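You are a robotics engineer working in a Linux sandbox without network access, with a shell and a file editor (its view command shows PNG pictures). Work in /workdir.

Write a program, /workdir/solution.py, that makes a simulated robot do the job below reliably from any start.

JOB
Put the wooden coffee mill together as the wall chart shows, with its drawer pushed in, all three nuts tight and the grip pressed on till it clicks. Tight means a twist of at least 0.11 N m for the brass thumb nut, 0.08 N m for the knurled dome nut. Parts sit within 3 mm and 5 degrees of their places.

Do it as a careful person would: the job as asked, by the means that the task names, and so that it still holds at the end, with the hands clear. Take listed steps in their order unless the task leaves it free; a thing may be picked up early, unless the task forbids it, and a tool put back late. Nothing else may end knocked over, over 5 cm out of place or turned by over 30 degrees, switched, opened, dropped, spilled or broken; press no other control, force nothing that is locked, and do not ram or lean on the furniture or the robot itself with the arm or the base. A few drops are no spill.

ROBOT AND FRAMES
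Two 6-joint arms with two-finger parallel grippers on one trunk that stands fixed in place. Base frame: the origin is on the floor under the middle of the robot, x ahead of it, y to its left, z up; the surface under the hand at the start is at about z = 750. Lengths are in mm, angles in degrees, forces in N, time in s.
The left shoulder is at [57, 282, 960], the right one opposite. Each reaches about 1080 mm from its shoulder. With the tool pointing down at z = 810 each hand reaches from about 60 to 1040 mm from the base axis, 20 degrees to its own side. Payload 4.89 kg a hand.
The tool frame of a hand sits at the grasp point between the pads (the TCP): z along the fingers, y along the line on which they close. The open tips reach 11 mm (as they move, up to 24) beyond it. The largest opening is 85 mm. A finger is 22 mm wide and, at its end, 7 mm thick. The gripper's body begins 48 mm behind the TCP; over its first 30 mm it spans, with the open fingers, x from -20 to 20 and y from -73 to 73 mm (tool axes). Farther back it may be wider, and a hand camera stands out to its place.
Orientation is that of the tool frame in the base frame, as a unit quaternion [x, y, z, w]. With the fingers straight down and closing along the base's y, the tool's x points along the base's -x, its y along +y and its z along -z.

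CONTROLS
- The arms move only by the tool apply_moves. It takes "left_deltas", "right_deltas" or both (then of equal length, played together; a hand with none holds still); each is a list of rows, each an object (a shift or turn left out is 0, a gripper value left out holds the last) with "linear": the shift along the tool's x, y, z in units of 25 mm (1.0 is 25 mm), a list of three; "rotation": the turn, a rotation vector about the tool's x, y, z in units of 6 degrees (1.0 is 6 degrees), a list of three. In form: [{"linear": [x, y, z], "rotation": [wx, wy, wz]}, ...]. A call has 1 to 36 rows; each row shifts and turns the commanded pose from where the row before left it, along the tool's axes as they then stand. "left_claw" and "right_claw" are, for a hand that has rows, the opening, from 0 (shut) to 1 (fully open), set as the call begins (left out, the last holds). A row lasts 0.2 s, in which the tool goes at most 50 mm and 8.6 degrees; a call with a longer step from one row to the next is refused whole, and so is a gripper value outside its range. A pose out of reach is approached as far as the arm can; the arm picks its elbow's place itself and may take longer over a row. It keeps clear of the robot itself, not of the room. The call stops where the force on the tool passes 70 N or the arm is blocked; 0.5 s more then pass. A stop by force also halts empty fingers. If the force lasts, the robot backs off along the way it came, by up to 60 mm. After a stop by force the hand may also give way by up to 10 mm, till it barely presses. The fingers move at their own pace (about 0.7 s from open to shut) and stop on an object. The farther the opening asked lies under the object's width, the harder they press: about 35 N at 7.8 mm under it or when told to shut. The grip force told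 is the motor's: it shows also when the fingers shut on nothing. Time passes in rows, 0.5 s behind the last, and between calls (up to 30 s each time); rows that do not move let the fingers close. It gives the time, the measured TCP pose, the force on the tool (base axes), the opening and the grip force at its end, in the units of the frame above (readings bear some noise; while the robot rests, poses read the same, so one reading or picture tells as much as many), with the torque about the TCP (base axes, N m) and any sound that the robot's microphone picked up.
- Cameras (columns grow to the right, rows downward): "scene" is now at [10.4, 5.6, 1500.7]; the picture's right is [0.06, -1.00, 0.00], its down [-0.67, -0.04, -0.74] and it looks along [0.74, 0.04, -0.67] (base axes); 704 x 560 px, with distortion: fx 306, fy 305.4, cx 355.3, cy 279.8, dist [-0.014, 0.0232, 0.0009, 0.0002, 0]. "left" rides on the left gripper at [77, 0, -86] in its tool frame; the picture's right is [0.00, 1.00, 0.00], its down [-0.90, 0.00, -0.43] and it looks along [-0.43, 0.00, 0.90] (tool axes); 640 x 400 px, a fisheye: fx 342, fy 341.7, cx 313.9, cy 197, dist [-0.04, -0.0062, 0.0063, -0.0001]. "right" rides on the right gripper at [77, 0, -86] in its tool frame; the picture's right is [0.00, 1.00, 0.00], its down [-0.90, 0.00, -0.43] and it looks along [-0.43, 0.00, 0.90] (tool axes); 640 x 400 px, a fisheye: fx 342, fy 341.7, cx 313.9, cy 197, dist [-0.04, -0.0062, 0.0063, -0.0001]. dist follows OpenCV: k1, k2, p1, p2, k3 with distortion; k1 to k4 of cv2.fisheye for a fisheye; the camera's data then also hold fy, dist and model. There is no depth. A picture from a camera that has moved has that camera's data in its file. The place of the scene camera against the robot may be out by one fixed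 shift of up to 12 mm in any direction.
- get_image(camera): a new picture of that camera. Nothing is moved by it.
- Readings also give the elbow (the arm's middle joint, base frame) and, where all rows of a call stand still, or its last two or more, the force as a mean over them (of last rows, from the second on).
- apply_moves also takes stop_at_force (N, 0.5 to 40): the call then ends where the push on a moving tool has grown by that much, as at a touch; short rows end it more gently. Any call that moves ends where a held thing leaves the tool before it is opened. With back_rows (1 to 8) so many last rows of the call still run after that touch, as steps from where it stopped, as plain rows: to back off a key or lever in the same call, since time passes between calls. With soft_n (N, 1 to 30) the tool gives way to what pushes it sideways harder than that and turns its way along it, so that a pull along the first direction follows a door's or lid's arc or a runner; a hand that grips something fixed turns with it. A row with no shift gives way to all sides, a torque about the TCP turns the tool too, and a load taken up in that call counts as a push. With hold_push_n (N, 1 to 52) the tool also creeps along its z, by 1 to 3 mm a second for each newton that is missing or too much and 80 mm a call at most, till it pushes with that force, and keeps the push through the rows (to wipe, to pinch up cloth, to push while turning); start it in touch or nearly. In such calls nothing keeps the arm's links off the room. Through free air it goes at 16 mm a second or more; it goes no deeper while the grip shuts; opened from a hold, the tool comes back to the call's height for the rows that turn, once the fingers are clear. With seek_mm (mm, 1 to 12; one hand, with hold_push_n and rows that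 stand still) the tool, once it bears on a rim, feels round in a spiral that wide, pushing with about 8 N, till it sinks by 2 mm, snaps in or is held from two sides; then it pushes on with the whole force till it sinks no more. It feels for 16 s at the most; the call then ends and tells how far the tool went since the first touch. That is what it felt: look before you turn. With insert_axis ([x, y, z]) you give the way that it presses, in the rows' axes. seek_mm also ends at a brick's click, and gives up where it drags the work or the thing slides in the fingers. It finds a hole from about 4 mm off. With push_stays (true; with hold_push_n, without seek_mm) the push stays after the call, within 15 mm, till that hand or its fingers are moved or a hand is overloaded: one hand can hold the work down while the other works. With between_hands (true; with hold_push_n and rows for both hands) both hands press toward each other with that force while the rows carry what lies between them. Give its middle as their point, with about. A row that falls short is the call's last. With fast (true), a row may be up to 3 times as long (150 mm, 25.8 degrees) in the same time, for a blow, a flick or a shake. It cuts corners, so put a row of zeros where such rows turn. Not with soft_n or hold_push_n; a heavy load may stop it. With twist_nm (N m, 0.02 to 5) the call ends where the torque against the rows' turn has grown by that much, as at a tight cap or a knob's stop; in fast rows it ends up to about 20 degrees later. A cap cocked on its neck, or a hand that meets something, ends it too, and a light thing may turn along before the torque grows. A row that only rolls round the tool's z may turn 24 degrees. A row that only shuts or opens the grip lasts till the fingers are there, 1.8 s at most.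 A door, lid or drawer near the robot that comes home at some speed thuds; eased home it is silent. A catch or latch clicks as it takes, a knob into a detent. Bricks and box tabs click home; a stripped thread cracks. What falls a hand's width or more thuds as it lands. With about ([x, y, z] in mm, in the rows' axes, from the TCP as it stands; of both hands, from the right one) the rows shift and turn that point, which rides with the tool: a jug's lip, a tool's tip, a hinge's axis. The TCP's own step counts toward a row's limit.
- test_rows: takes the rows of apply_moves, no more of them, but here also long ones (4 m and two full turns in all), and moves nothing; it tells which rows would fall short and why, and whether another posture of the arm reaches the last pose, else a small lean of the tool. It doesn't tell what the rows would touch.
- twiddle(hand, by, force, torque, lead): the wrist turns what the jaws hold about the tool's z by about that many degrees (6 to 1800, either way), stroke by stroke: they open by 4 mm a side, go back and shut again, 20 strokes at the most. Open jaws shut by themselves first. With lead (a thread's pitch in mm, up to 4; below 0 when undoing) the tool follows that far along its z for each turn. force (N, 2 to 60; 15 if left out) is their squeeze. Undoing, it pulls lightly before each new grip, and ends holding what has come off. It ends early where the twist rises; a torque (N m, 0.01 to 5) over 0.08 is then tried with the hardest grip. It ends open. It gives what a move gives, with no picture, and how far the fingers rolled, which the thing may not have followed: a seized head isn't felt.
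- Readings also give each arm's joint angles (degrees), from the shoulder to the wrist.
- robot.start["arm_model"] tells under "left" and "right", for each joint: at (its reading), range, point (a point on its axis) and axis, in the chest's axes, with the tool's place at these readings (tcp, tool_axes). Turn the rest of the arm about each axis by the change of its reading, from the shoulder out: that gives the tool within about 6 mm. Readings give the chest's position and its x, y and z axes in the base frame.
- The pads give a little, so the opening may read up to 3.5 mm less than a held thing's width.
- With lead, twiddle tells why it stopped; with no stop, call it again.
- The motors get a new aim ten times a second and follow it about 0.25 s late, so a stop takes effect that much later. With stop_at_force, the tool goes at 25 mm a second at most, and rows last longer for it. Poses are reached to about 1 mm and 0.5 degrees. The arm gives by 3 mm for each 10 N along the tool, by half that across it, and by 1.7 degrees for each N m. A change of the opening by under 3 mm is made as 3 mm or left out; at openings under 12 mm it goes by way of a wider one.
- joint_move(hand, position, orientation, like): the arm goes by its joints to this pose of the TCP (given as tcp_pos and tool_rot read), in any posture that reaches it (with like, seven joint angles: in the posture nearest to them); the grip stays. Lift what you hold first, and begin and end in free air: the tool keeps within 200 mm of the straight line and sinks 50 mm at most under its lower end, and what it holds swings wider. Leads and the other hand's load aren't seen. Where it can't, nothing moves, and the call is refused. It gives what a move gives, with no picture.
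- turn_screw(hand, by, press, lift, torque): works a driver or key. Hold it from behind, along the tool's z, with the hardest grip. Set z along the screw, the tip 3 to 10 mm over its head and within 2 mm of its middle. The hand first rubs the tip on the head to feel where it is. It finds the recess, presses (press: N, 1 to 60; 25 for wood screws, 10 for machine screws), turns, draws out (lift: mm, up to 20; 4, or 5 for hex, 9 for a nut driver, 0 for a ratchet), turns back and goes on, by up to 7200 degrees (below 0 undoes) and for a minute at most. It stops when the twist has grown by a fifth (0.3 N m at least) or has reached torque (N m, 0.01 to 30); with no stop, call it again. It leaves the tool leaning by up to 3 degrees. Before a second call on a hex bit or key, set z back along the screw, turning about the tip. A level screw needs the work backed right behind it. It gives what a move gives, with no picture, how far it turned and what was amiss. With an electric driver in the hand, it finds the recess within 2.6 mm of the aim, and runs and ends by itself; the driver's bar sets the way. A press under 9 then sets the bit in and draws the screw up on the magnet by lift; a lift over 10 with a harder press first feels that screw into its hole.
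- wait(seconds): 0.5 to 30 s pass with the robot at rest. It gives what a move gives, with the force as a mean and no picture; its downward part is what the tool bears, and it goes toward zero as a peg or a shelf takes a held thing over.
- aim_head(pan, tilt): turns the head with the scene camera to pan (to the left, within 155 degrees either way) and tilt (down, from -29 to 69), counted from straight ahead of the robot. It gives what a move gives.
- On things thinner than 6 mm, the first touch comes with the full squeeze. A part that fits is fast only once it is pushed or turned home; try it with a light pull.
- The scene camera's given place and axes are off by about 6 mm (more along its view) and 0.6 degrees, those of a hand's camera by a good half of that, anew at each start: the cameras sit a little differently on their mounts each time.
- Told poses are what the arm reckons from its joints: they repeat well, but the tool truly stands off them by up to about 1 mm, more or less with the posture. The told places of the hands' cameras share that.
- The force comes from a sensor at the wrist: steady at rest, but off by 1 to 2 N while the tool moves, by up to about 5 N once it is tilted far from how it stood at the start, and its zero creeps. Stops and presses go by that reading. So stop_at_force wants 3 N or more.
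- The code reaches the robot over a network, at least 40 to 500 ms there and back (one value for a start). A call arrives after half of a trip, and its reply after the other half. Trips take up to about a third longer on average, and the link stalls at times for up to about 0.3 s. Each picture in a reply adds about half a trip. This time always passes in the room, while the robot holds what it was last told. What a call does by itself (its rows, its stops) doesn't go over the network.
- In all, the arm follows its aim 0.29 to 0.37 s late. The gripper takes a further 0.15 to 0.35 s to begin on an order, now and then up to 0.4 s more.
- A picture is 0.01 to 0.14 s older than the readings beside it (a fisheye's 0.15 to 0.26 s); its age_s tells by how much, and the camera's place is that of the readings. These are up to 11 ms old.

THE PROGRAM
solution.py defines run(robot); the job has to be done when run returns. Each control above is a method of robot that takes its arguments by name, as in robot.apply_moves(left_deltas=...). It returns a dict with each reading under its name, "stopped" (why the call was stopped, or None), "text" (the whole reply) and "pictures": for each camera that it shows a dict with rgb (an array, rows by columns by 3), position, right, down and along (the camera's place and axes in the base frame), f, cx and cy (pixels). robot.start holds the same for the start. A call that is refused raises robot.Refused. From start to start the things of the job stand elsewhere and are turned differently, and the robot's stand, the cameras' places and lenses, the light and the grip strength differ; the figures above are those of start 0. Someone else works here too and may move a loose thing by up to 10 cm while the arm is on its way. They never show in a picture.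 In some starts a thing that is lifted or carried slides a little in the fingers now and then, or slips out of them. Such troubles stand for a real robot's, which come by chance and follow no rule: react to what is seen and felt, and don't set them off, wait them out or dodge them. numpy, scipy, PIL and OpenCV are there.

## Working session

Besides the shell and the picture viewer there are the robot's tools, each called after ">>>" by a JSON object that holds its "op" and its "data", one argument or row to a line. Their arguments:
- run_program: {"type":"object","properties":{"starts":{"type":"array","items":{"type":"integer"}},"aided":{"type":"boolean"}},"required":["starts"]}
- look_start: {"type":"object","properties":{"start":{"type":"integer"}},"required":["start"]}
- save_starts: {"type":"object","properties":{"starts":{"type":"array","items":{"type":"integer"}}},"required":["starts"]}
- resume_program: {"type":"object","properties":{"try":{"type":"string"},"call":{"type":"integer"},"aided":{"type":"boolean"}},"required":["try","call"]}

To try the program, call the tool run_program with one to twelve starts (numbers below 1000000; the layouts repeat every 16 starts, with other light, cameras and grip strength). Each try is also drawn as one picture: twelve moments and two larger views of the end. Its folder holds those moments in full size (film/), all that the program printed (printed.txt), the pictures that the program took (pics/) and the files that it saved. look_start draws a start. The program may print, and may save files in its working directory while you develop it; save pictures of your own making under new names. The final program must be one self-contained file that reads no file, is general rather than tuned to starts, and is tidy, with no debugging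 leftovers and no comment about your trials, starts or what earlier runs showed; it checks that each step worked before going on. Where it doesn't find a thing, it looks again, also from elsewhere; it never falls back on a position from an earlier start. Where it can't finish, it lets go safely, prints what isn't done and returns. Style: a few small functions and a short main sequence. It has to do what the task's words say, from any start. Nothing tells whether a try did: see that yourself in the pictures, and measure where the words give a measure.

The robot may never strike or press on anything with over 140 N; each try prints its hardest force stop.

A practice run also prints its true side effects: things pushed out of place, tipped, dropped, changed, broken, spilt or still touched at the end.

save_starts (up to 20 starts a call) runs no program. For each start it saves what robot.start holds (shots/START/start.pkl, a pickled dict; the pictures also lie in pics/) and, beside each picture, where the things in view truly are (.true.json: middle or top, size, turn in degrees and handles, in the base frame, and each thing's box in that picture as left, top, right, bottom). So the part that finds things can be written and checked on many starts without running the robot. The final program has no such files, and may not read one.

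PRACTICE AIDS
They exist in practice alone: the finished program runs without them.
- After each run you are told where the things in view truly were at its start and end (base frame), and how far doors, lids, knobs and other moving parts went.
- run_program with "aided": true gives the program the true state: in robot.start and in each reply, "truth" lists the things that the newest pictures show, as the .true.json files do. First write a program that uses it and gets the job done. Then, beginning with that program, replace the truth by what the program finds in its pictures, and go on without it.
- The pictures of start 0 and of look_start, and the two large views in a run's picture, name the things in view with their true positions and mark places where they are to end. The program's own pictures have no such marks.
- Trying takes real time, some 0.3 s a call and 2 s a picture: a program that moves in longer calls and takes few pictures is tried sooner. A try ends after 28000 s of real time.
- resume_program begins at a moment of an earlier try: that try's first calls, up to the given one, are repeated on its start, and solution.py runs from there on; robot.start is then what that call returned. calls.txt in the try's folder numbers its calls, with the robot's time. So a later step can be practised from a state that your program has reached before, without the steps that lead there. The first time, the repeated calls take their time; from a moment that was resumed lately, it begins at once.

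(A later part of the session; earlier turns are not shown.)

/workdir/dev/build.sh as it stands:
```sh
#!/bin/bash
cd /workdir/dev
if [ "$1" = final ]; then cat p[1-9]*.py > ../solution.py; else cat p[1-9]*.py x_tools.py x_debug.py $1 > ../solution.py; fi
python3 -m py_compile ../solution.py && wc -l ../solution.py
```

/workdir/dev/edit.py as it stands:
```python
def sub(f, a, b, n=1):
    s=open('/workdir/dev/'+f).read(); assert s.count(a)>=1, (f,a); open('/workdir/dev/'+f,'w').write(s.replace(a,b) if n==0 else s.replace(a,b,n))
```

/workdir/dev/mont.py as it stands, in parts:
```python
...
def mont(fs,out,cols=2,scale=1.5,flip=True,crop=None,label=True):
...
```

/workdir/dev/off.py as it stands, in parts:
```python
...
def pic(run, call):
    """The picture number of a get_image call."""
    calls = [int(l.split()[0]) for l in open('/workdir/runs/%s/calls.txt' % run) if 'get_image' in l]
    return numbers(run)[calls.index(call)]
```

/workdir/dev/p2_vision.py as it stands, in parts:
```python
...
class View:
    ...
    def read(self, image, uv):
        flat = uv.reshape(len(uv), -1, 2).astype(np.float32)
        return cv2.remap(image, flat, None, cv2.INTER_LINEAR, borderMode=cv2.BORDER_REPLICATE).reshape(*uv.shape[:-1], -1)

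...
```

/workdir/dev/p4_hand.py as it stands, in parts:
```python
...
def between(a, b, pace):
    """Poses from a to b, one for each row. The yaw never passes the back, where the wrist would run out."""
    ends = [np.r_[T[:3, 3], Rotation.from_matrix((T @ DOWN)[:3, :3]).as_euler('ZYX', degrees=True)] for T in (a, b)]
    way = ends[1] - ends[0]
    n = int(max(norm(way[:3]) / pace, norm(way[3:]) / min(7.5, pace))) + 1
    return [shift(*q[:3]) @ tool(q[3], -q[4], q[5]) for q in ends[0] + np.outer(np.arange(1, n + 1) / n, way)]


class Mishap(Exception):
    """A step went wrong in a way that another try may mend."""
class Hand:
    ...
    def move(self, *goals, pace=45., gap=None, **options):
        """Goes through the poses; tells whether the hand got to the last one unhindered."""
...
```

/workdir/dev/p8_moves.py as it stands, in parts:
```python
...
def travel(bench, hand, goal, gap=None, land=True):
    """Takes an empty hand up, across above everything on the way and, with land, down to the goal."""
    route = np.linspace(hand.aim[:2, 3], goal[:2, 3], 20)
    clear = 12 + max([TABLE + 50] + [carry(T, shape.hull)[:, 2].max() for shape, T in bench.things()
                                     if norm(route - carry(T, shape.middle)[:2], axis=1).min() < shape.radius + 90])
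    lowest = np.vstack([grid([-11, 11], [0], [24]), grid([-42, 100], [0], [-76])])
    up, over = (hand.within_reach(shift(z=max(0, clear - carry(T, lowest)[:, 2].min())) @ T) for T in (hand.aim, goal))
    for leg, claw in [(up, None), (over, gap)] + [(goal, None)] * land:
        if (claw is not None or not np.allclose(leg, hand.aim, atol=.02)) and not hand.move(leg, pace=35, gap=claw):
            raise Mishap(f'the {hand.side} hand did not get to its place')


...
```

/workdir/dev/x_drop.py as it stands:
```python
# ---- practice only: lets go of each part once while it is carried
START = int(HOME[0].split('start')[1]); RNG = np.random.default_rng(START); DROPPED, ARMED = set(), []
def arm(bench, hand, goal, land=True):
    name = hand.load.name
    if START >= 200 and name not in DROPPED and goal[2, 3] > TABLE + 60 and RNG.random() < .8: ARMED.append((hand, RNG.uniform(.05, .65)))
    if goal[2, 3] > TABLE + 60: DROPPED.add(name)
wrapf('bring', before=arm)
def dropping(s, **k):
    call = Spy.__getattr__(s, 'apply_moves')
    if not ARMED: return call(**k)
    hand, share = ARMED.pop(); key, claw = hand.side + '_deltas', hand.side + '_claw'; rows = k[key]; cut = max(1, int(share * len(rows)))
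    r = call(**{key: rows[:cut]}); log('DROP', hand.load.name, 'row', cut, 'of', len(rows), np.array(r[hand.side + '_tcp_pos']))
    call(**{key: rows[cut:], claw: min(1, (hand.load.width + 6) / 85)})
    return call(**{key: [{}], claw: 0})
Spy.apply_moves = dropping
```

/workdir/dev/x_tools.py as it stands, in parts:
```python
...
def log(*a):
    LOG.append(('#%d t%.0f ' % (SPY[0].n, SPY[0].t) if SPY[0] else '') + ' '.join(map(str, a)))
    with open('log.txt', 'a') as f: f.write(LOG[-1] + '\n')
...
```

```bash
cd /workdir/dev; python3 - <<'E'
import sys; sys.path.insert(0,'.')
from edit import sub
sub('p8_moves.py', '''        if (claw is not None or not np.allclose(leg, hand.aim, atol=.02)) and not hand.move(leg, pace=35, gap=claw):
            raise Mishap(f'the {hand.side} hand did not get to its place')
''', '''        if claw is not None or not np.allclose(leg, hand.aim, atol=.02):
            if not hand.move(*map(hand.within_reach, between(hand.aim, leg, 35)[:-1]), leg, gap=claw):
                raise Mishap(f'the {hand.side} hand did not get to its place')
''')
E
cd /tmp; python3 /workdir/dev/mock.py 0 2>&1 | cut -c1-150; sed 's/bench.stands = .*/pass/' /workdir/dev/mock.py > /tmp/m3.py; python3 /tmp/m3.py 0 1 | grep ring; grep -h "plan grinding" /workdir/runs/026_start9*/log.txt
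```

```text
START 0 mill [790. 120.] -> [681.9 120.2]
   drawer           left cost 3.0 [807. 291. 798.] y0 t15 tips [ 26.8 -40.   20.7] rel [ -4. 211.]
   spindle          right cost 1.2 [ 827. -115.  838.] y45 t0 tips [-0.   0.  59.3] rel [  37. -235.]
        put [682. 120. 888.] y45 t0
   grinding ring    right cost 15.8 [ 893. -117.  788.] y45 t25 tips [-0.2  0.2 15.8] rel [ 109. -231.]
        put [680. 112. 858.] y75 t25
   hopper           right cost 3.4 [885. -14. 796.] y30 t15 tips [-0.4  0.7 29.2] rel [  97. -133.]
        put [681. 118. 878.] y75 t15
   bridge           left cost 7.1 [794. 237. 788.] y0 t0 tips [0.  0.  3.2] rel [  4. 117.]
        put [682. 120. 901.] y-90 t0
   left thumb nut   left cost 7.5 [724. 359. 788.] y-75 t0 tips [0.  0.  9.9] rel [-66. 239.]
   right thumb nut  left cost 4.0 [730. 307. 783.] y0 t0 tips [0.  6.  5.1] rel [-66. 187.]
   spacer           right cost 7.1 [723. -59. 780.] y0 t0 tips [0.  0.  1.6] rel [ -67. -179.]
        put [682. 120. 910.] y48 t0
   setting wheel    right cost 4.6 [746.  11. 780.] y90 t0 tips [-0.   0.   2.4] rel [ -44. -109.]
        put [682. 120. 922.] y46 t0
   crank            right cost 5.8 [814. -14. 780.] y-90 t0 tips [24.   0.   2.1] rel [  24. -110.]
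        put [705. 114. 931.] y-15 t0
   dome nut         right cost 3.2 [ 765. -109.  781.] y60 t0 tips [-0.  0.  3.] rel [ -25. -229.]
   grip             right cost 22.6 [ 730. -125.  787.] y118 t31 tips [-0.2  0.1 15.3] rel [ -78. -223.]
        put [692.  34. 941.] y-60 t-60
The coffee mill is put together.
   sim 452 cpu 10
   grinding ring    right cost 15.8 [ 893. -117.  788.] y45 t25 tips [-0.2  0.2 15.8] rel [ 109. -231.]
   grinding ring    right cost 15.8 [ 943. -267.  788.] y45 t25 tips [-0.2  0.2 15.8] rel [ 109. -231.]
#96 t214   plan grinding ring right 15.8 [ 893. -117.  788.] y45 t25 tips [ 0.2  0.2 15.8]
#99 t220   plan grinding ring right 15.8 [ 894. -116.  788.] y45 t25 tips [ 0.2  0.2 15.8]
#123 t245   plan grinding ring right 15.8 [ 944. -266.  788.] y45 t25 tips [ 0.2  0.2 15.8]
#126 t251   plan grinding ring right 15.8 [ 944. -266.  788.] y45 t25 tips [ 0.2  0.2 15.8]
```

```bash
cd /workdir/dev; ./build.sh x_drop.py
```

```text
1528 ../solution.py
```

>>> {"op": "run_program", "data": {
  "starts": [108,109,110,200,201,202,203,204,205,206,207],
  "aided": true
}}

```text
start 108: the simulator could not run this start; take another

start 109: the simulator could not run this start; take another

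start 110: the simulator could not run this start; take another

start 200: the program ran to its end; ended at 729 s after 330 calls; force stops 0; side effects: none; picture: runs/029_start200/film.png
truly, at the start (base frame, mm): coffee mill body middle [854.0, 16.0, 820.0], turned -85.0 degrees; grounds drawer middle [869.0, 231.0, 773.0], turned -90.0 degrees; black bridge middle [844.0, 137.0, 765.0], turned 0.0 degrees; mill spindle middle [877.0, -215.0, 813.0], turned -90.0 degrees; grinding ring middle [949.0, -211.0, 764.0], turned -90.0 degrees; copper hopper middle [937.0, -113.0, 773.0], turned -90.0 degrees; white spacer middle [821.0, -149.0, 760.0], turned -90.0 degrees; setting wheel middle [815.0, -95.0, 758.0], turned -90.0 degrees; mill crank middle [864.0, -123.0, 765.0], turned -90.0 degrees; brass thumb nut middle [774.0, 259.0, 761.0], turned -90.0 degrees; brass thumb nut middle [742.0, 132.0, 757.0], turned 61.0 degrees; knurled dome nut middle [815.0, -209.0, 764.0], turned -90.0 degrees; wooden crank grip middle [777.0, -192.0, 767.0], turned 108.0 degrees; blue ice cream ball middle [863.0, -320.0, 779.0], turned -10.0 degrees; bar spoon middle [775.0, -410.0, 754.0], turned 88.0 degrees; green ice cream ball middle [881.0, -289.0, 779.0], turned -50.0 degrees
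truly, at the end (base frame, mm): coffee mill body middle [736.0, 20.0, 820.0], turned -90.0 degrees; grounds drawer middle [715.0, 19.0, 781.0], turned -90.0 degrees; black bridge middle [844.0, 137.0, 765.0], turned 0.0 degrees; mill spindle middle [736.0, 20.0, 863.0], turned 158.0 degrees; grinding ring middle [736.0, 19.0, 834.0], turned 48.0 degrees; copper hopper middle [857.0, -44.0, 776.0], turned -66.0 degrees; white spacer middle [821.0, -149.0, 760.0], turned -90.0 degrees; setting wheel middle [815.0, -95.0, 758.0], turned -90.0 degrees; mill crank middle [864.0, -123.0, 765.0], turned -90.0 degrees; brass thumb nut middle [774.0, 259.0, 761.0], turned -90.0 degrees; brass thumb nut middle [653.0, 259.0, 757.0], turned 24.0 degrees; knurled dome nut middle [815.0, -209.0, 764.0], turned -90.0 degrees; wooden crank grip middle [777.0, -192.0, 767.0], turned 108.0 degrees; blue ice cream ball middle [863.0, -320.0, 779.0], turned -10.0 degrees; bar spoon middle [775.0, -410.0, 754.0], turned 88.0 degrees; green ice cream ball middle [881.0, -289.0, 779.0], turned -50.0 degrees
Mishap: the spindle slipped out of the fingers
Mishap: the grinding ring slipped out of the fingers
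Mishap: the hopper slipped out of the fingers
Mishap: the hopper is not where it was
Mishap: the hopper is nowhere to be seen
Mishap: the hopper is nowhere to be seen
Mishap: the hopper is nowhere to be seen
Mishap: the hopper is nowhere to be seen
Not done: giving up on the hopper

start 201: the simulator could not run this start; take another

start 202: the program ran to its end; ended at 746 s after 314 calls; force stops 0; side effects: none; picture: runs/029_start202/film.png
truly, at the start (base frame, mm): coffee mill body middle [740.0, 120.0, 820.0], turned -90.0 degrees; grounds drawer middle [769.0, 331.0, 773.0], turned -90.0 degrees; black bridge middle [744.0, 237.0, 765.0], turned 0.0 degrees; mill spindle middle [777.0, -115.0, 813.0], turned -90.0 degrees; grinding ring middle [849.0, -111.0, 764.0], turned -90.0 degrees; copper hopper middle [837.0, -13.0, 773.0], turned -90.0 degrees; white spacer middle [703.0, -24.0, 760.0], turned 154.0 degrees; setting wheel middle [713.0, 14.0, 758.0], turned 11.0 degrees; mill crank middle [764.0, -22.0, 765.0], turned -90.0 degrees; brass thumb nut middle [674.0, 359.0, 761.0], turned -90.0 degrees; brass thumb nut middle [671.0, 283.0, 761.0], turned -48.0 degrees; knurled dome nut middle [728.0, -97.0, 764.0], turned -2.0 degrees; wooden crank grip middle [626.0, -96.0, 763.0], turned 82.0 degrees; mug middle [720.0, 445.0, 797.0], turned 110.0 degrees; tall glass middle [740.0, 550.0, 825.0], turned -90.0 degrees; paper straw middle [722.0, 631.0, 858.0], turned -84.0 degrees
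truly, at the end (base frame, mm): coffee mill body middle [654.0, 118.0, 820.0], turned -94.0 degrees; grounds drawer middle [632.0, 120.0, 781.0], turned -94.0 degrees; black bridge middle [744.0, 237.0, 765.0], turned 0.0 degrees; mill spindle middle [654.0, 118.0, 863.0], turned -95.0 degrees; grinding ring middle [818.0, -61.0, 779.0], turned -164.0 degrees; copper hopper middle [839.0, -10.0, 773.0], turned -89.0 degrees; white spacer middle [703.0, -24.0, 760.0], turned 154.0 degrees; setting wheel middle [713.0, 14.0, 758.0], turned 11.0 degrees; mill crank middle [763.0, -22.0, 765.0], turned -92.0 degrees; brass thumb nut middle [674.0, 359.0, 761.0], turned -90.0 degrees; brass thumb nut middle [671.0, 282.0, 761.0], turned -48.0 degrees; knurled dome nut middle [728.0, -97.0, 764.0], turned -2.0 degrees; wooden crank grip middle [626.0, -96.0, 763.0], turned 82.0 degrees; mug middle [720.0, 445.0, 797.0], turned 110.0 degrees; tall glass middle [740.0, 550.0, 825.0], turned -90.0 degrees; paper straw middle [722.0, 631.0, 858.0], turned -84.0 degrees
Mishap: the drawer slipped out of the fingers
Mishap: the drawer is not where it was
Mishap: the drawer caught on the mill
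Mishap: the grinding ring slipped out of the fingers
Mishap: the grinding ring is nowhere to be seen
Mishap: the grinding ring is nowhere to be seen
Mishap: the grinding ring is nowhere to be seen
Mishap: the grinding ring is nowhere to be seen
Mishap: the grinding ring is nowhere to be seen
Not done: giving up on the grinding ring

start 203: the program ran to its end; ended at 544 s after 188 calls; force stops 0; side effects: none; picture: runs/029_start203/film.png
truly, at the start (base frame, mm): coffee mill body middle [690.0, 20.0, 820.0], turned -90.0 degrees; grounds drawer middle [716.0, 227.0, 773.0], turned -92.0 degrees; black bridge middle [689.0, 134.0, 765.0], turned -2.0 degrees; mill spindle middle [727.0, -215.0, 813.0], turned -90.0 degrees; grinding ring middle [799.0, -211.0, 764.0], turned -90.0 degrees; copper hopper middle [787.0, -113.0, 773.0], turned -90.0 degrees; white spacer middle [630.0, -221.0, 760.0], turned -60.0 degrees; setting wheel middle [655.0, -91.0, 758.0], turned 100.0 degrees; mill crank middle [714.0, -123.0, 765.0], turned -90.0 degrees; brass thumb nut middle [623.0, 258.0, 761.0], turned -92.0 degrees; brass thumb nut middle [621.0, 206.0, 761.0], turned -92.0 degrees; knurled dome nut middle [652.0, -155.0, 764.0], turned -135.0 degrees; wooden crank grip middle [547.0, -85.0, 763.0], turned -107.0 degrees; left mill tray middle [691.0, 194.0, 756.0], turned -92.0 degrees; mug middle [670.0, 345.0, 797.0], turned 110.0 degrees; opened yoghurt bottle middle [815.0, 250.0, 799.0], turned 80.0 degrees
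truly, at the end (base frame, mm): coffee mill body middle [580.0, 17.0, 820.0], turned -91.0 degrees; grounds drawer middle [559.0, 17.0, 781.0], turned -91.0 degrees; black bridge middle [689.0, 134.0, 765.0], turned -2.0 degrees; mill spindle middle [631.0, -93.0, 768.0], turned -142.0 degrees; grinding ring middle [799.0, -211.0, 764.0], turned -90.0 degrees; copper hopper middle [787.0, -113.0, 773.0], turned -90.0 degrees; white spacer middle [630.0, -221.0, 760.0], turned -60.0 degrees; setting wheel middle [655.0, -91.0, 758.0], turned 100.0 degrees; mill crank middle [714.0, -123.0, 765.0], turned -90.0 degrees; brass thumb nut middle [623.0, 258.0, 761.0], turned -92.0 degrees; brass thumb nut middle [621.0, 206.0, 761.0], turned -92.0 degrees; knurled dome nut middle [652.0, -155.0, 764.0], turned -135.0 degrees; wooden crank grip middle [500.0, -218.0, 763.0], turned -139.0 degrees; left mill tray middle [691.0, 194.0, 756.0], turned -92.0 degrees; mug middle [670.0, 345.0, 797.0], turned 110.0 degrees; opened yoghurt bottle middle [815.0, 250.0, 799.0], turned 80.0 degrees
Mishap: the spindle slipped out of the fingers
Mishap: the spindle is nowhere to be seen
Mishap: the spindle is nowhere to be seen
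Mishap: there is no way to take the spindle
Mishap: the spindle is nowhere to be seen
Mishap: the spindle is nowhere to be seen
Not done: giving up on the spindle

start 204: the simulator could not run this start; take another

start 205: the program ran to its end; ended at 460 s after 192 calls; force stops 0; side effects: none; picture: runs/029_start205/film.png
truly, at the start (base frame, mm): coffee mill body middle [790.0, 70.0, 820.0], turned -90.0 degrees; grounds drawer middle [819.0, 281.0, 773.0], turned -90.0 degrees; black bridge middle [794.0, 187.0, 765.0], turned 0.0 degrees; mill spindle middle [827.0, -165.0, 813.0], turned -90.0 degrees; grinding ring middle [899.0, -161.0, 764.0], turned -90.0 degrees; copper hopper middle [887.0, -63.0, 773.0], turned -90.0 degrees; white spacer middle [715.0, -39.0, 760.0], turned -113.0 degrees; setting wheel middle [765.0, -45.0, 758.0], turned -90.0 degrees; mill crank middle [814.0, -73.0, 765.0], turned -90.0 degrees; brass thumb nut middle [724.0, 309.0, 761.0], turned -90.0 degrees; brass thumb nut middle [724.0, 257.0, 761.0], turned -90.0 degrees; knurled dome nut middle [765.0, -159.0, 764.0], turned -90.0 degrees; wooden crank grip middle [732.0, -112.0, 767.0], turned -29.0 degrees; bar spoon middle [725.0, -360.0, 754.0], turned 88.0 degrees; blue ice cream ball middle [813.0, -270.0, 779.0], turned -10.0 degrees; green ice cream ball middle [831.0, -239.0, 779.0], turned -50.0 degrees
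truly, at the end (base frame, mm): coffee mill body middle [689.0, 69.0, 820.0], turned -90.0 degrees; grounds drawer middle [668.0, 69.0, 781.0], turned -90.0 degrees; black bridge middle [794.0, 187.0, 765.0], turned 0.0 degrees; mill spindle middle [689.0, 69.0, 863.0], turned -90.0 degrees; grinding ring middle [788.0, -46.0, 773.0], turned -72.0 degrees; copper hopper middle [887.0, -63.0, 773.0], turned -90.0 degrees; white spacer middle [715.0, -39.0, 760.0], turned -113.0 degrees; setting wheel middle [765.0, -45.0, 758.0], turned -90.0 degrees; mill crank middle [814.0, -73.0, 765.0], turned -90.0 degrees; brass thumb nut middle [724.0, 309.0, 761.0], turned -90.0 degrees; brass thumb nut middle [724.0, 257.0, 761.0], turned -90.0 degrees; knurled dome nut middle [765.0, -159.0, 764.0], turned -90.0 degrees; wooden crank grip middle [732.0, -112.0, 767.0], turned -29.0 degrees; bar spoon middle [725.0, -360.0, 754.0], turned 88.0 degrees; blue ice cream ball middle [813.0, -270.0, 779.0], turned -10.0 degrees; green ice cream ball middle [831.0, -239.0, 779.0], turned -50.0 degrees
Mishap: the grinding ring slipped out of the fingers
Mishap: the grinding ring is not where it was
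Mishap: the grinding ring is not where it was
Mishap: the grinding ring is not where it was
Mishap: the grinding ring is not where it was
Mishap: the grinding ring is not where it was
Not done: giving up on the grinding ring

start 206: the program ran to its end; ended at 438 s after 223 calls; force stops 0; side effects: none; picture: runs/029_start206/film.png
truly, at the start (base frame, mm): coffee mill body middle [790.0, -37.0, 820.0], turned -91.0 degrees; grounds drawer middle [819.0, 181.0, 773.0], turned -90.0 degrees; black bridge middle [794.0, 87.0, 765.0], turned 0.0 degrees; mill spindle middle [827.0, -265.0, 813.0], turned -90.0 degrees; grinding ring middle [899.0, -261.0, 764.0], turned -90.0 degrees; copper hopper middle [887.0, -163.0, 773.0], turned -90.0 degrees; white spacer middle [722.0, -168.0, 760.0], turned -101.0 degrees; setting wheel middle [765.0, -145.0, 758.0], turned -90.0 degrees; mill crank middle [814.0, -173.0, 765.0], turned -90.0 degrees; brass thumb nut middle [724.0, 209.0, 761.0], turned -90.0 degrees; brass thumb nut middle [724.0, 157.0, 761.0], turned -90.0 degrees; knurled dome nut middle [744.0, -275.0, 764.0], turned -120.0 degrees; wooden crank grip middle [735.0, -213.0, 767.0], turned -17.0 degrees; mug middle [770.0, 295.0, 797.0], turned 110.0 degrees; left mill tray middle [794.0, 147.0, 756.0], turned -90.0 degrees
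truly, at the end (base frame, mm): coffee mill body middle [688.0, -31.0, 820.0], turned -90.0 degrees; grounds drawer middle [666.0, -31.0, 781.0], turned -90.0 degrees; black bridge middle [794.0, 87.0, 765.0], turned 0.0 degrees; mill spindle middle [688.0, -31.0, 863.0], turned -91.0 degrees; grinding ring middle [602.0, -271.0, 760.0], turned 159.0 degrees; copper hopper middle [887.0, -163.0, 773.0], turned -90.0 degrees; white spacer middle [722.0, -168.0, 760.0], turned -101.0 degrees; setting wheel middle [765.0, -145.0, 758.0], turned -90.0 degrees; mill crank middle [814.0, -173.0, 765.0], turned -90.0 degrees; brass thumb nut middle [724.0, 209.0, 761.0], turned -90.0 degrees; brass thumb nut middle [724.0, 157.0, 761.0], turned -90.0 degrees; knurled dome nut middle [744.0, -275.0, 764.0], turned -120.0 degrees; wooden crank grip middle [735.0, -213.0, 767.0], turned -17.0 degrees; mug middle [770.0, 295.0, 797.0], turned 110.0 degrees; left mill tray middle [794.0, 147.0, 756.0], turned -90.0 degrees
Mishap: the grinding ring slipped out of the fingers
Mishap: the grinding ring cannot be set down as it is held
Mishap: the grinding ring cannot be set down as it is held
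Mishap: the grinding ring cannot be set down as it is held
Mishap: the grinding ring cannot be set down as it is held
Mishap: the grinding ring cannot be set down as it is held
Not done: giving up on the grinding ring

start 207: the program ran to its end; ended at 571 s after 184 calls; force stops 0; side effects: none; picture: runs/029_start207/film.png
truly, at the start (base frame, mm): coffee mill body middle [842.0, -72.0, 820.0], turned -92.0 degrees; grounds drawer middle [869.0, 131.0, 773.0], turned -90.0 degrees; black bridge middle [844.0, 37.0, 765.0], turned 0.0 degrees; mill spindle middle [877.0, -315.0, 813.0], turned -90.0 degrees; grinding ring middle [949.0, -311.0, 764.0], turned -90.0 degrees; copper hopper middle [937.0, -213.0, 773.0], turned -90.0 degrees; white spacer middle [774.0, -222.0, 760.0], turned -42.0 degrees; setting wheel middle [815.0, -195.0, 758.0], turned -90.0 degrees; mill crank middle [864.0, -223.0, 765.0], turned -90.0 degrees; brass thumb nut middle [774.0, 159.0, 761.0], turned -90.0 degrees; brass thumb nut middle [774.0, 107.0, 761.0], turned -90.0 degrees; knurled dome nut middle [825.0, -288.0, 764.0], turned 79.0 degrees; wooden crank grip middle [779.0, -328.0, 767.0], turned 41.0 degrees; mug middle [820.0, 245.0, 797.0], turned 110.0 degrees; left mill tray middle [844.0, 97.0, 756.0], turned -90.0 degrees; tall glass middle [840.0, 350.0, 825.0], turned -90.0 degrees
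truly, at the end (base frame, mm): coffee mill body middle [724.0, -82.0, 820.0], turned -92.0 degrees; grounds drawer middle [805.0, 97.0, 784.0], turned -94.0 degrees; black bridge middle [844.0, 37.0, 765.0], turned 0.0 degrees; mill spindle middle [877.0, -315.0, 813.0], turned -90.0 degrees; grinding ring middle [949.0, -311.0, 764.0], turned -90.0 degrees; copper hopper middle [937.0, -213.0, 773.0], turned -90.0 degrees; white spacer middle [774.0, -222.0, 760.0], turned -42.0 degrees; setting wheel middle [815.0, -195.0, 758.0], turned -90.0 degrees; mill crank middle [864.0, -223.0, 765.0], turned -90.0 degrees; brass thumb nut middle [774.0, 159.0, 761.0], turned -90.0 degrees; knurled dome nut middle [825.0, -288.0, 764.0], turned 79.0 degrees; wooden crank grip middle [779.0, -328.0, 767.0], turned 41.0 degrees; mug middle [820.0, 245.0, 797.0], turned 110.0 degrees; left mill tray middle [844.0, 97.0, 756.0], turned -90.0 degrees; tall glass middle [840.0, 350.0, 825.0], turned -90.0 degrees
Mishap: the drawer slipped out of the fingers
Mishap: the drawer is not where it was
Mishap: the drawer is not where it was
Mishap: the drawer is not where it was
Mishap: the drawer is not where it was
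Mishap: the drawer is not where it was
Not done: giving up on the drawer
```

```bash
cd /workdir/runs; ls -d 029*; for s in 108 109 110 201 204; do ls 029_start$s 2>/dev/null | wc -l; tail -2 029_start$s/log.txt 2>/dev/null | cut -c1-150; done; free -g | head -2; df -h /workdir | tail -1; for s in 200 202 203 205 206 207; do echo == $s; grep -A5 "DROP" 029_start$s/log.txt | grep -E "DROP|find|plan" | cut -c1-190; done
```

```text
029_start108
029_start109
029_start110
029_start200
029_start201
029_start202
029_start203
029_start204
029_start205
029_start206
029_start207
4
#6 t6   find_mill True [0.6, 0.6, 0.6] [843.   75.5 750. ][ 0.   0.  -1.8] ERR [-2.   0.5  1. ] (true z750.0 yaw -92.0 tilt 0)
4
#6 t6   find_mill True [0.65, 0.64, 0.64] [790.8  67.7 750. ][ 0.   0.  -0.5] ERR [ 0.8 -2.3  1. ] (true z750.0 yaw -90.0 tilt 0)
4
#7 t10   find_mill True [0.57, 0.57, 0.57] [787.5 -35.3 750. ][ 0.   0.  -1.4] ERR [-2.5  1.7  1. ] (true z750.0 yaw -91.0 tilt 0)
4
#5 t4   find_mill True [0.55, 0.55, 0.55] [739.4 123.  750. ][ 0.   0.  -0.5] ERR [-0.6  3.   1. ] (true z750.0 yaw -90.0 tilt 0)
4
#6 t8   find_mill True [0.63, 0.63, 0.63] [847.   74.8 750. ][ 0.   0.  -1.5] ERR [ 2.  -0.2  1. ] (true z750.0 yaw -92.0 tilt 0)
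               total        used        free      shared  buff/cache   available
Mem:               3           0           3           0           0           3
/dev/vda        252G  3.9G   78G   5% /
== 200
#98 t190 DROP spindle row 6 of 14 [ 809.3 -101.3  912.5]
#106 t202   find spindle True need 0.4 [0.46, 0.31, 0.22, 0.1] [794.8 -95.7 765.9][-122.    20.9  111.7] ERR [ 1.9  0.1 -5.4] (true z739.0 yaw -105.0 tilt 95)
#106 t202   plan spindle right inf [751. -80. 742.] y160 t130 tips [ 2.8  0.  65.7]
#149 t308 DROP grinding ring row 2 of 17 [ 944.3 -215.5  847.1]
#160 t329   find grinding ring False need 0.4 [0.17, 0.05, 0.05, 0.04] [860.8 -37.8 750. ][0. 0. 0.] ERR [-72.1 156.2  -3.5] (true z754.0 yaw -88.0 tilt 0)
#162 t332   find grinding ring False need 0.4 [0.17, 0.16, 0.15, 0.06] [860.8 -37.8 750. ][0. 0. 0.] ERR [-72.1 156.2  -3.5] (true z754.0 yaw -88.0 tilt 0)
#216 t454 DROP hopper row 5 of 14 [863.4 -66.4 899.5]
#227 t472   find hopper False need 0.4 [0.32, 0.3, 0.27, 0.25] [865.1 -48.5 750. ][0. 0. 0.] ERR [ 8.3 -4.5 -7. ] (true z745.0 yaw -66.0 tilt 14)
== 202
#51 t126 DROP drawer row 3 of 11 [697.8 278.3 847.4]
#57 t135   find drawer False need 0.4 [0.0] None 
#59 t137   find drawer False need 0.4 [0.0] None 
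#73 t156   find drawer True need 0.25 [0.3, 0.3, 0.29, 0.29] [703.7 356.5 754. ][ -0.   -0.  -90.8] ERR [ 19.3  15.7 -13.8] (true z753.0 yaw -92.0 tilt 14)
#201 t486 DROP grinding ring row 4 of 18 [806.2 -72.1 848.3]
#209 t500   find grinding ring False need 0.4 [0.11, 0.07, 0.05, 0.05] [778.3  88.5 750. ][0. 0. 0.] ERR [-39.6 149.5 -18.5] (true z741.0 yaw -164.0 tilt 70)
#211 t502   find grinding ring False need 0.4 [0.15, 0.11, 0.1, 0.06] [664.   16.2 775. ][  0. 180.   0.] ERR [-154.1   77.2  -14.5] (true z741.0 yaw -164.0 tilt 70)
== 203
#100 t223 DROP spindle row 3 of 14 [ 694.4 -166.8  885.1]
#108 t237   find spindle False need 0.4 [0.39, 0.27, 0.26, 0.2] [580.8  80.  764.8][-64.9  76.7  60.8] ERR [-40.6 231.6  -7.4] (true z744.0 yaw -142.0 tilt 93)
#111 t244   find spindle False need 0.4 [0.29, 0.26, 0.19, 0.18] [586.8  78.4 765.2][-70.2  74.2  65.3] ERR [-41.2 230.6  -7.5] (true z744.0 yaw -142.0 tilt 93)
== 205
#102 t225 DROP grinding ring row 9 of 17 [787.4 -49.4 904.4]
#110 t240   find grinding ring False need 0.4 [0.09, 0.08, 0.07, 0.06] [776.9 -34.3 754. ][0. 0. 0.] ERR [-11.   11.7  -8.5] (true z763.0 yaw -72.0 tilt 0)
== 206
#103 t195 DROP grinding ring row 11 of 17 [ 767.2 -126.7  926. ]
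#114 t212   find grinding ring False need 0.4 [0.12, 0.11, 0.08, 0.06] [821.2 -70.2 750. ][0. 0. 0.] ERR [ 19.3 -11.2   0.5] (true z750.0 yaw -19.0 tilt 180)
== 207
#50 t97 DROP drawer row 3 of 11 [798.3  79.4 848. ]
#56 t107   find drawer False need 0.4 [0.0] None 
#58 t110   find drawer False need 0.4 [0.06, 0.06, 0.0] [466.8 189.  750. ][  0.   0. 160.] ERR [-369.   103.2  -14.8] (true z754.0 yaw -94.0 tilt 10)
#69 t127   find drawer True need 0.25 [0.33, 0.33, 0.31, 0.3] [818.5  46.5 754. ][ 0.   0.  85.1] ERR [ 16.3 -17.8 -10.8] (true z754.0 yaw -94.0 tilt 10)
```

```bash
cd /workdir/dev; cat > /tmp/r.py <<'E'
exec(open('/workdir/dev/off.py').read())
sys.path.insert(0, '/workdir/dev'); from mont import mont
fs = []
for s in (200, 202, 203, 205, 206, 207):
    run = '029_start%d' % s; L = open('/workdir/runs/%s/log.txt' % run).read().split('\n')
    k = [i for i, l in enumerate(L) if 'DROP' in l][-1]; n = int([l for l in L[k:] if ' find ' in l][0].split()[0][1:])
    fs.append(glob.glob('/workdir/runs/%s/pics/%03d_*.png' % (run, pic(run, n)))[0]); print(run, n, fs[-1])
mont(fs, '/tmp/a.png', cols=2, scale=2, flip=True, crop=(100, 40, 540, 300))
E
python3 /tmp/r.py
```

```text
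029_start200 227 /workdir/runs/029_start200/pics/267_left.png
029_start202 209 /workdir/runs/029_start202/pics/243_right.png
029_start203 108 /workdir/runs/029_start203/pics/134_right.png
029_start205 110 /workdir/runs/029_start205/pics/139_right.png
029_start206 114 /workdir/runs/029_start206/pics/142_left.png
029_start207 56 /workdir/runs/029_start207/pics/072_left.png
```

View /tmp/a.png

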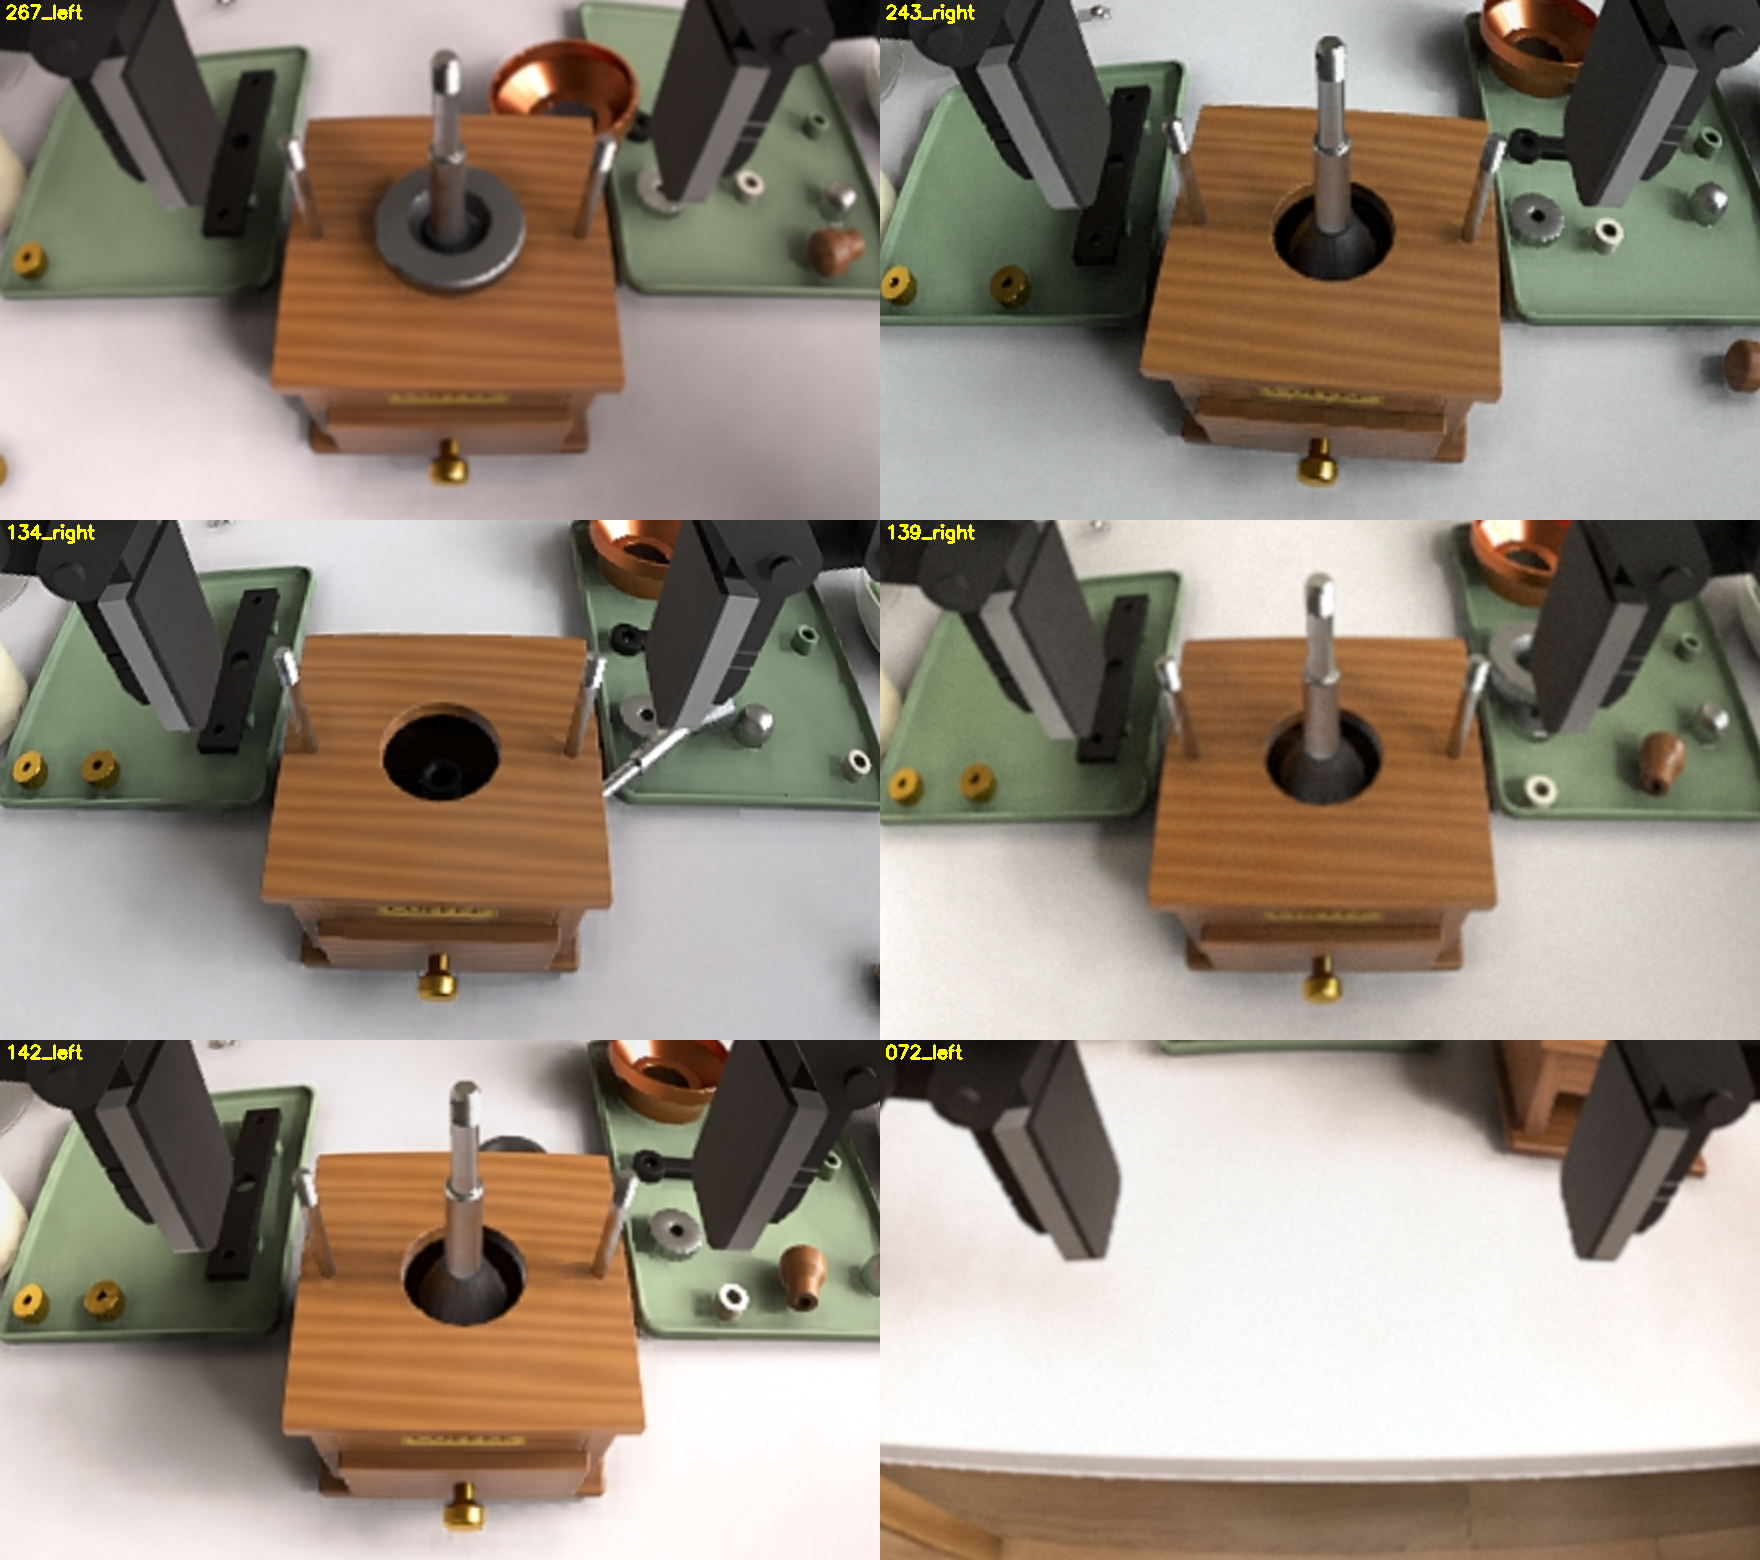

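```bash
cd /workdir; ls; ls dev; wc -l dev/p*.py dev/x_*.py; cat dev/build.sh
```

```text
__pycache__
dev
lay.py
pics
runs
shots
solution.py
start0
build.sh
d0.py
d2.py
edit.py
lg.sh
mc.py
mock.py
mont.py
off.py
old
p1_geometry.py
p2_vision.py
p3_parts.py
p4_hand.py
p5_search.py
p6_bench.py
p7_plan.py
p8_moves.py
p9_job.py
resume.txt
runs.txt
sv.py
sv2.py
x_debug.py
x_drop.py
x_exp.py
x_resume.py
x_tools.py
  160 dev/p1_geometry.py
  160 dev/p2_vision.py
   76 dev/p3_parts.py
  142 dev/p4_hand.py
   88 dev/p5_search.py
  114 dev/p6_bench.py
   96 dev/p7_plan.py
  237 dev/p8_moves.py
  336 dev/p9_job.py
   70 dev/x_debug.py
   15 dev/x_drop.py
   18 dev/x_exp.py
   25 dev/x_resume.py
   34 dev/x_tools.py
 1571 total
#!/bin/bash
cd /workdir/dev
if [ "$1" = final ]; then cat p[1-9]*.py > ../solution.py; else cat p[1-9]*.py x_tools.py x_debug.py $1 > ../solution.py; fi
python3 -m py_compile ../solution.py && wc -l ../solution.py
```

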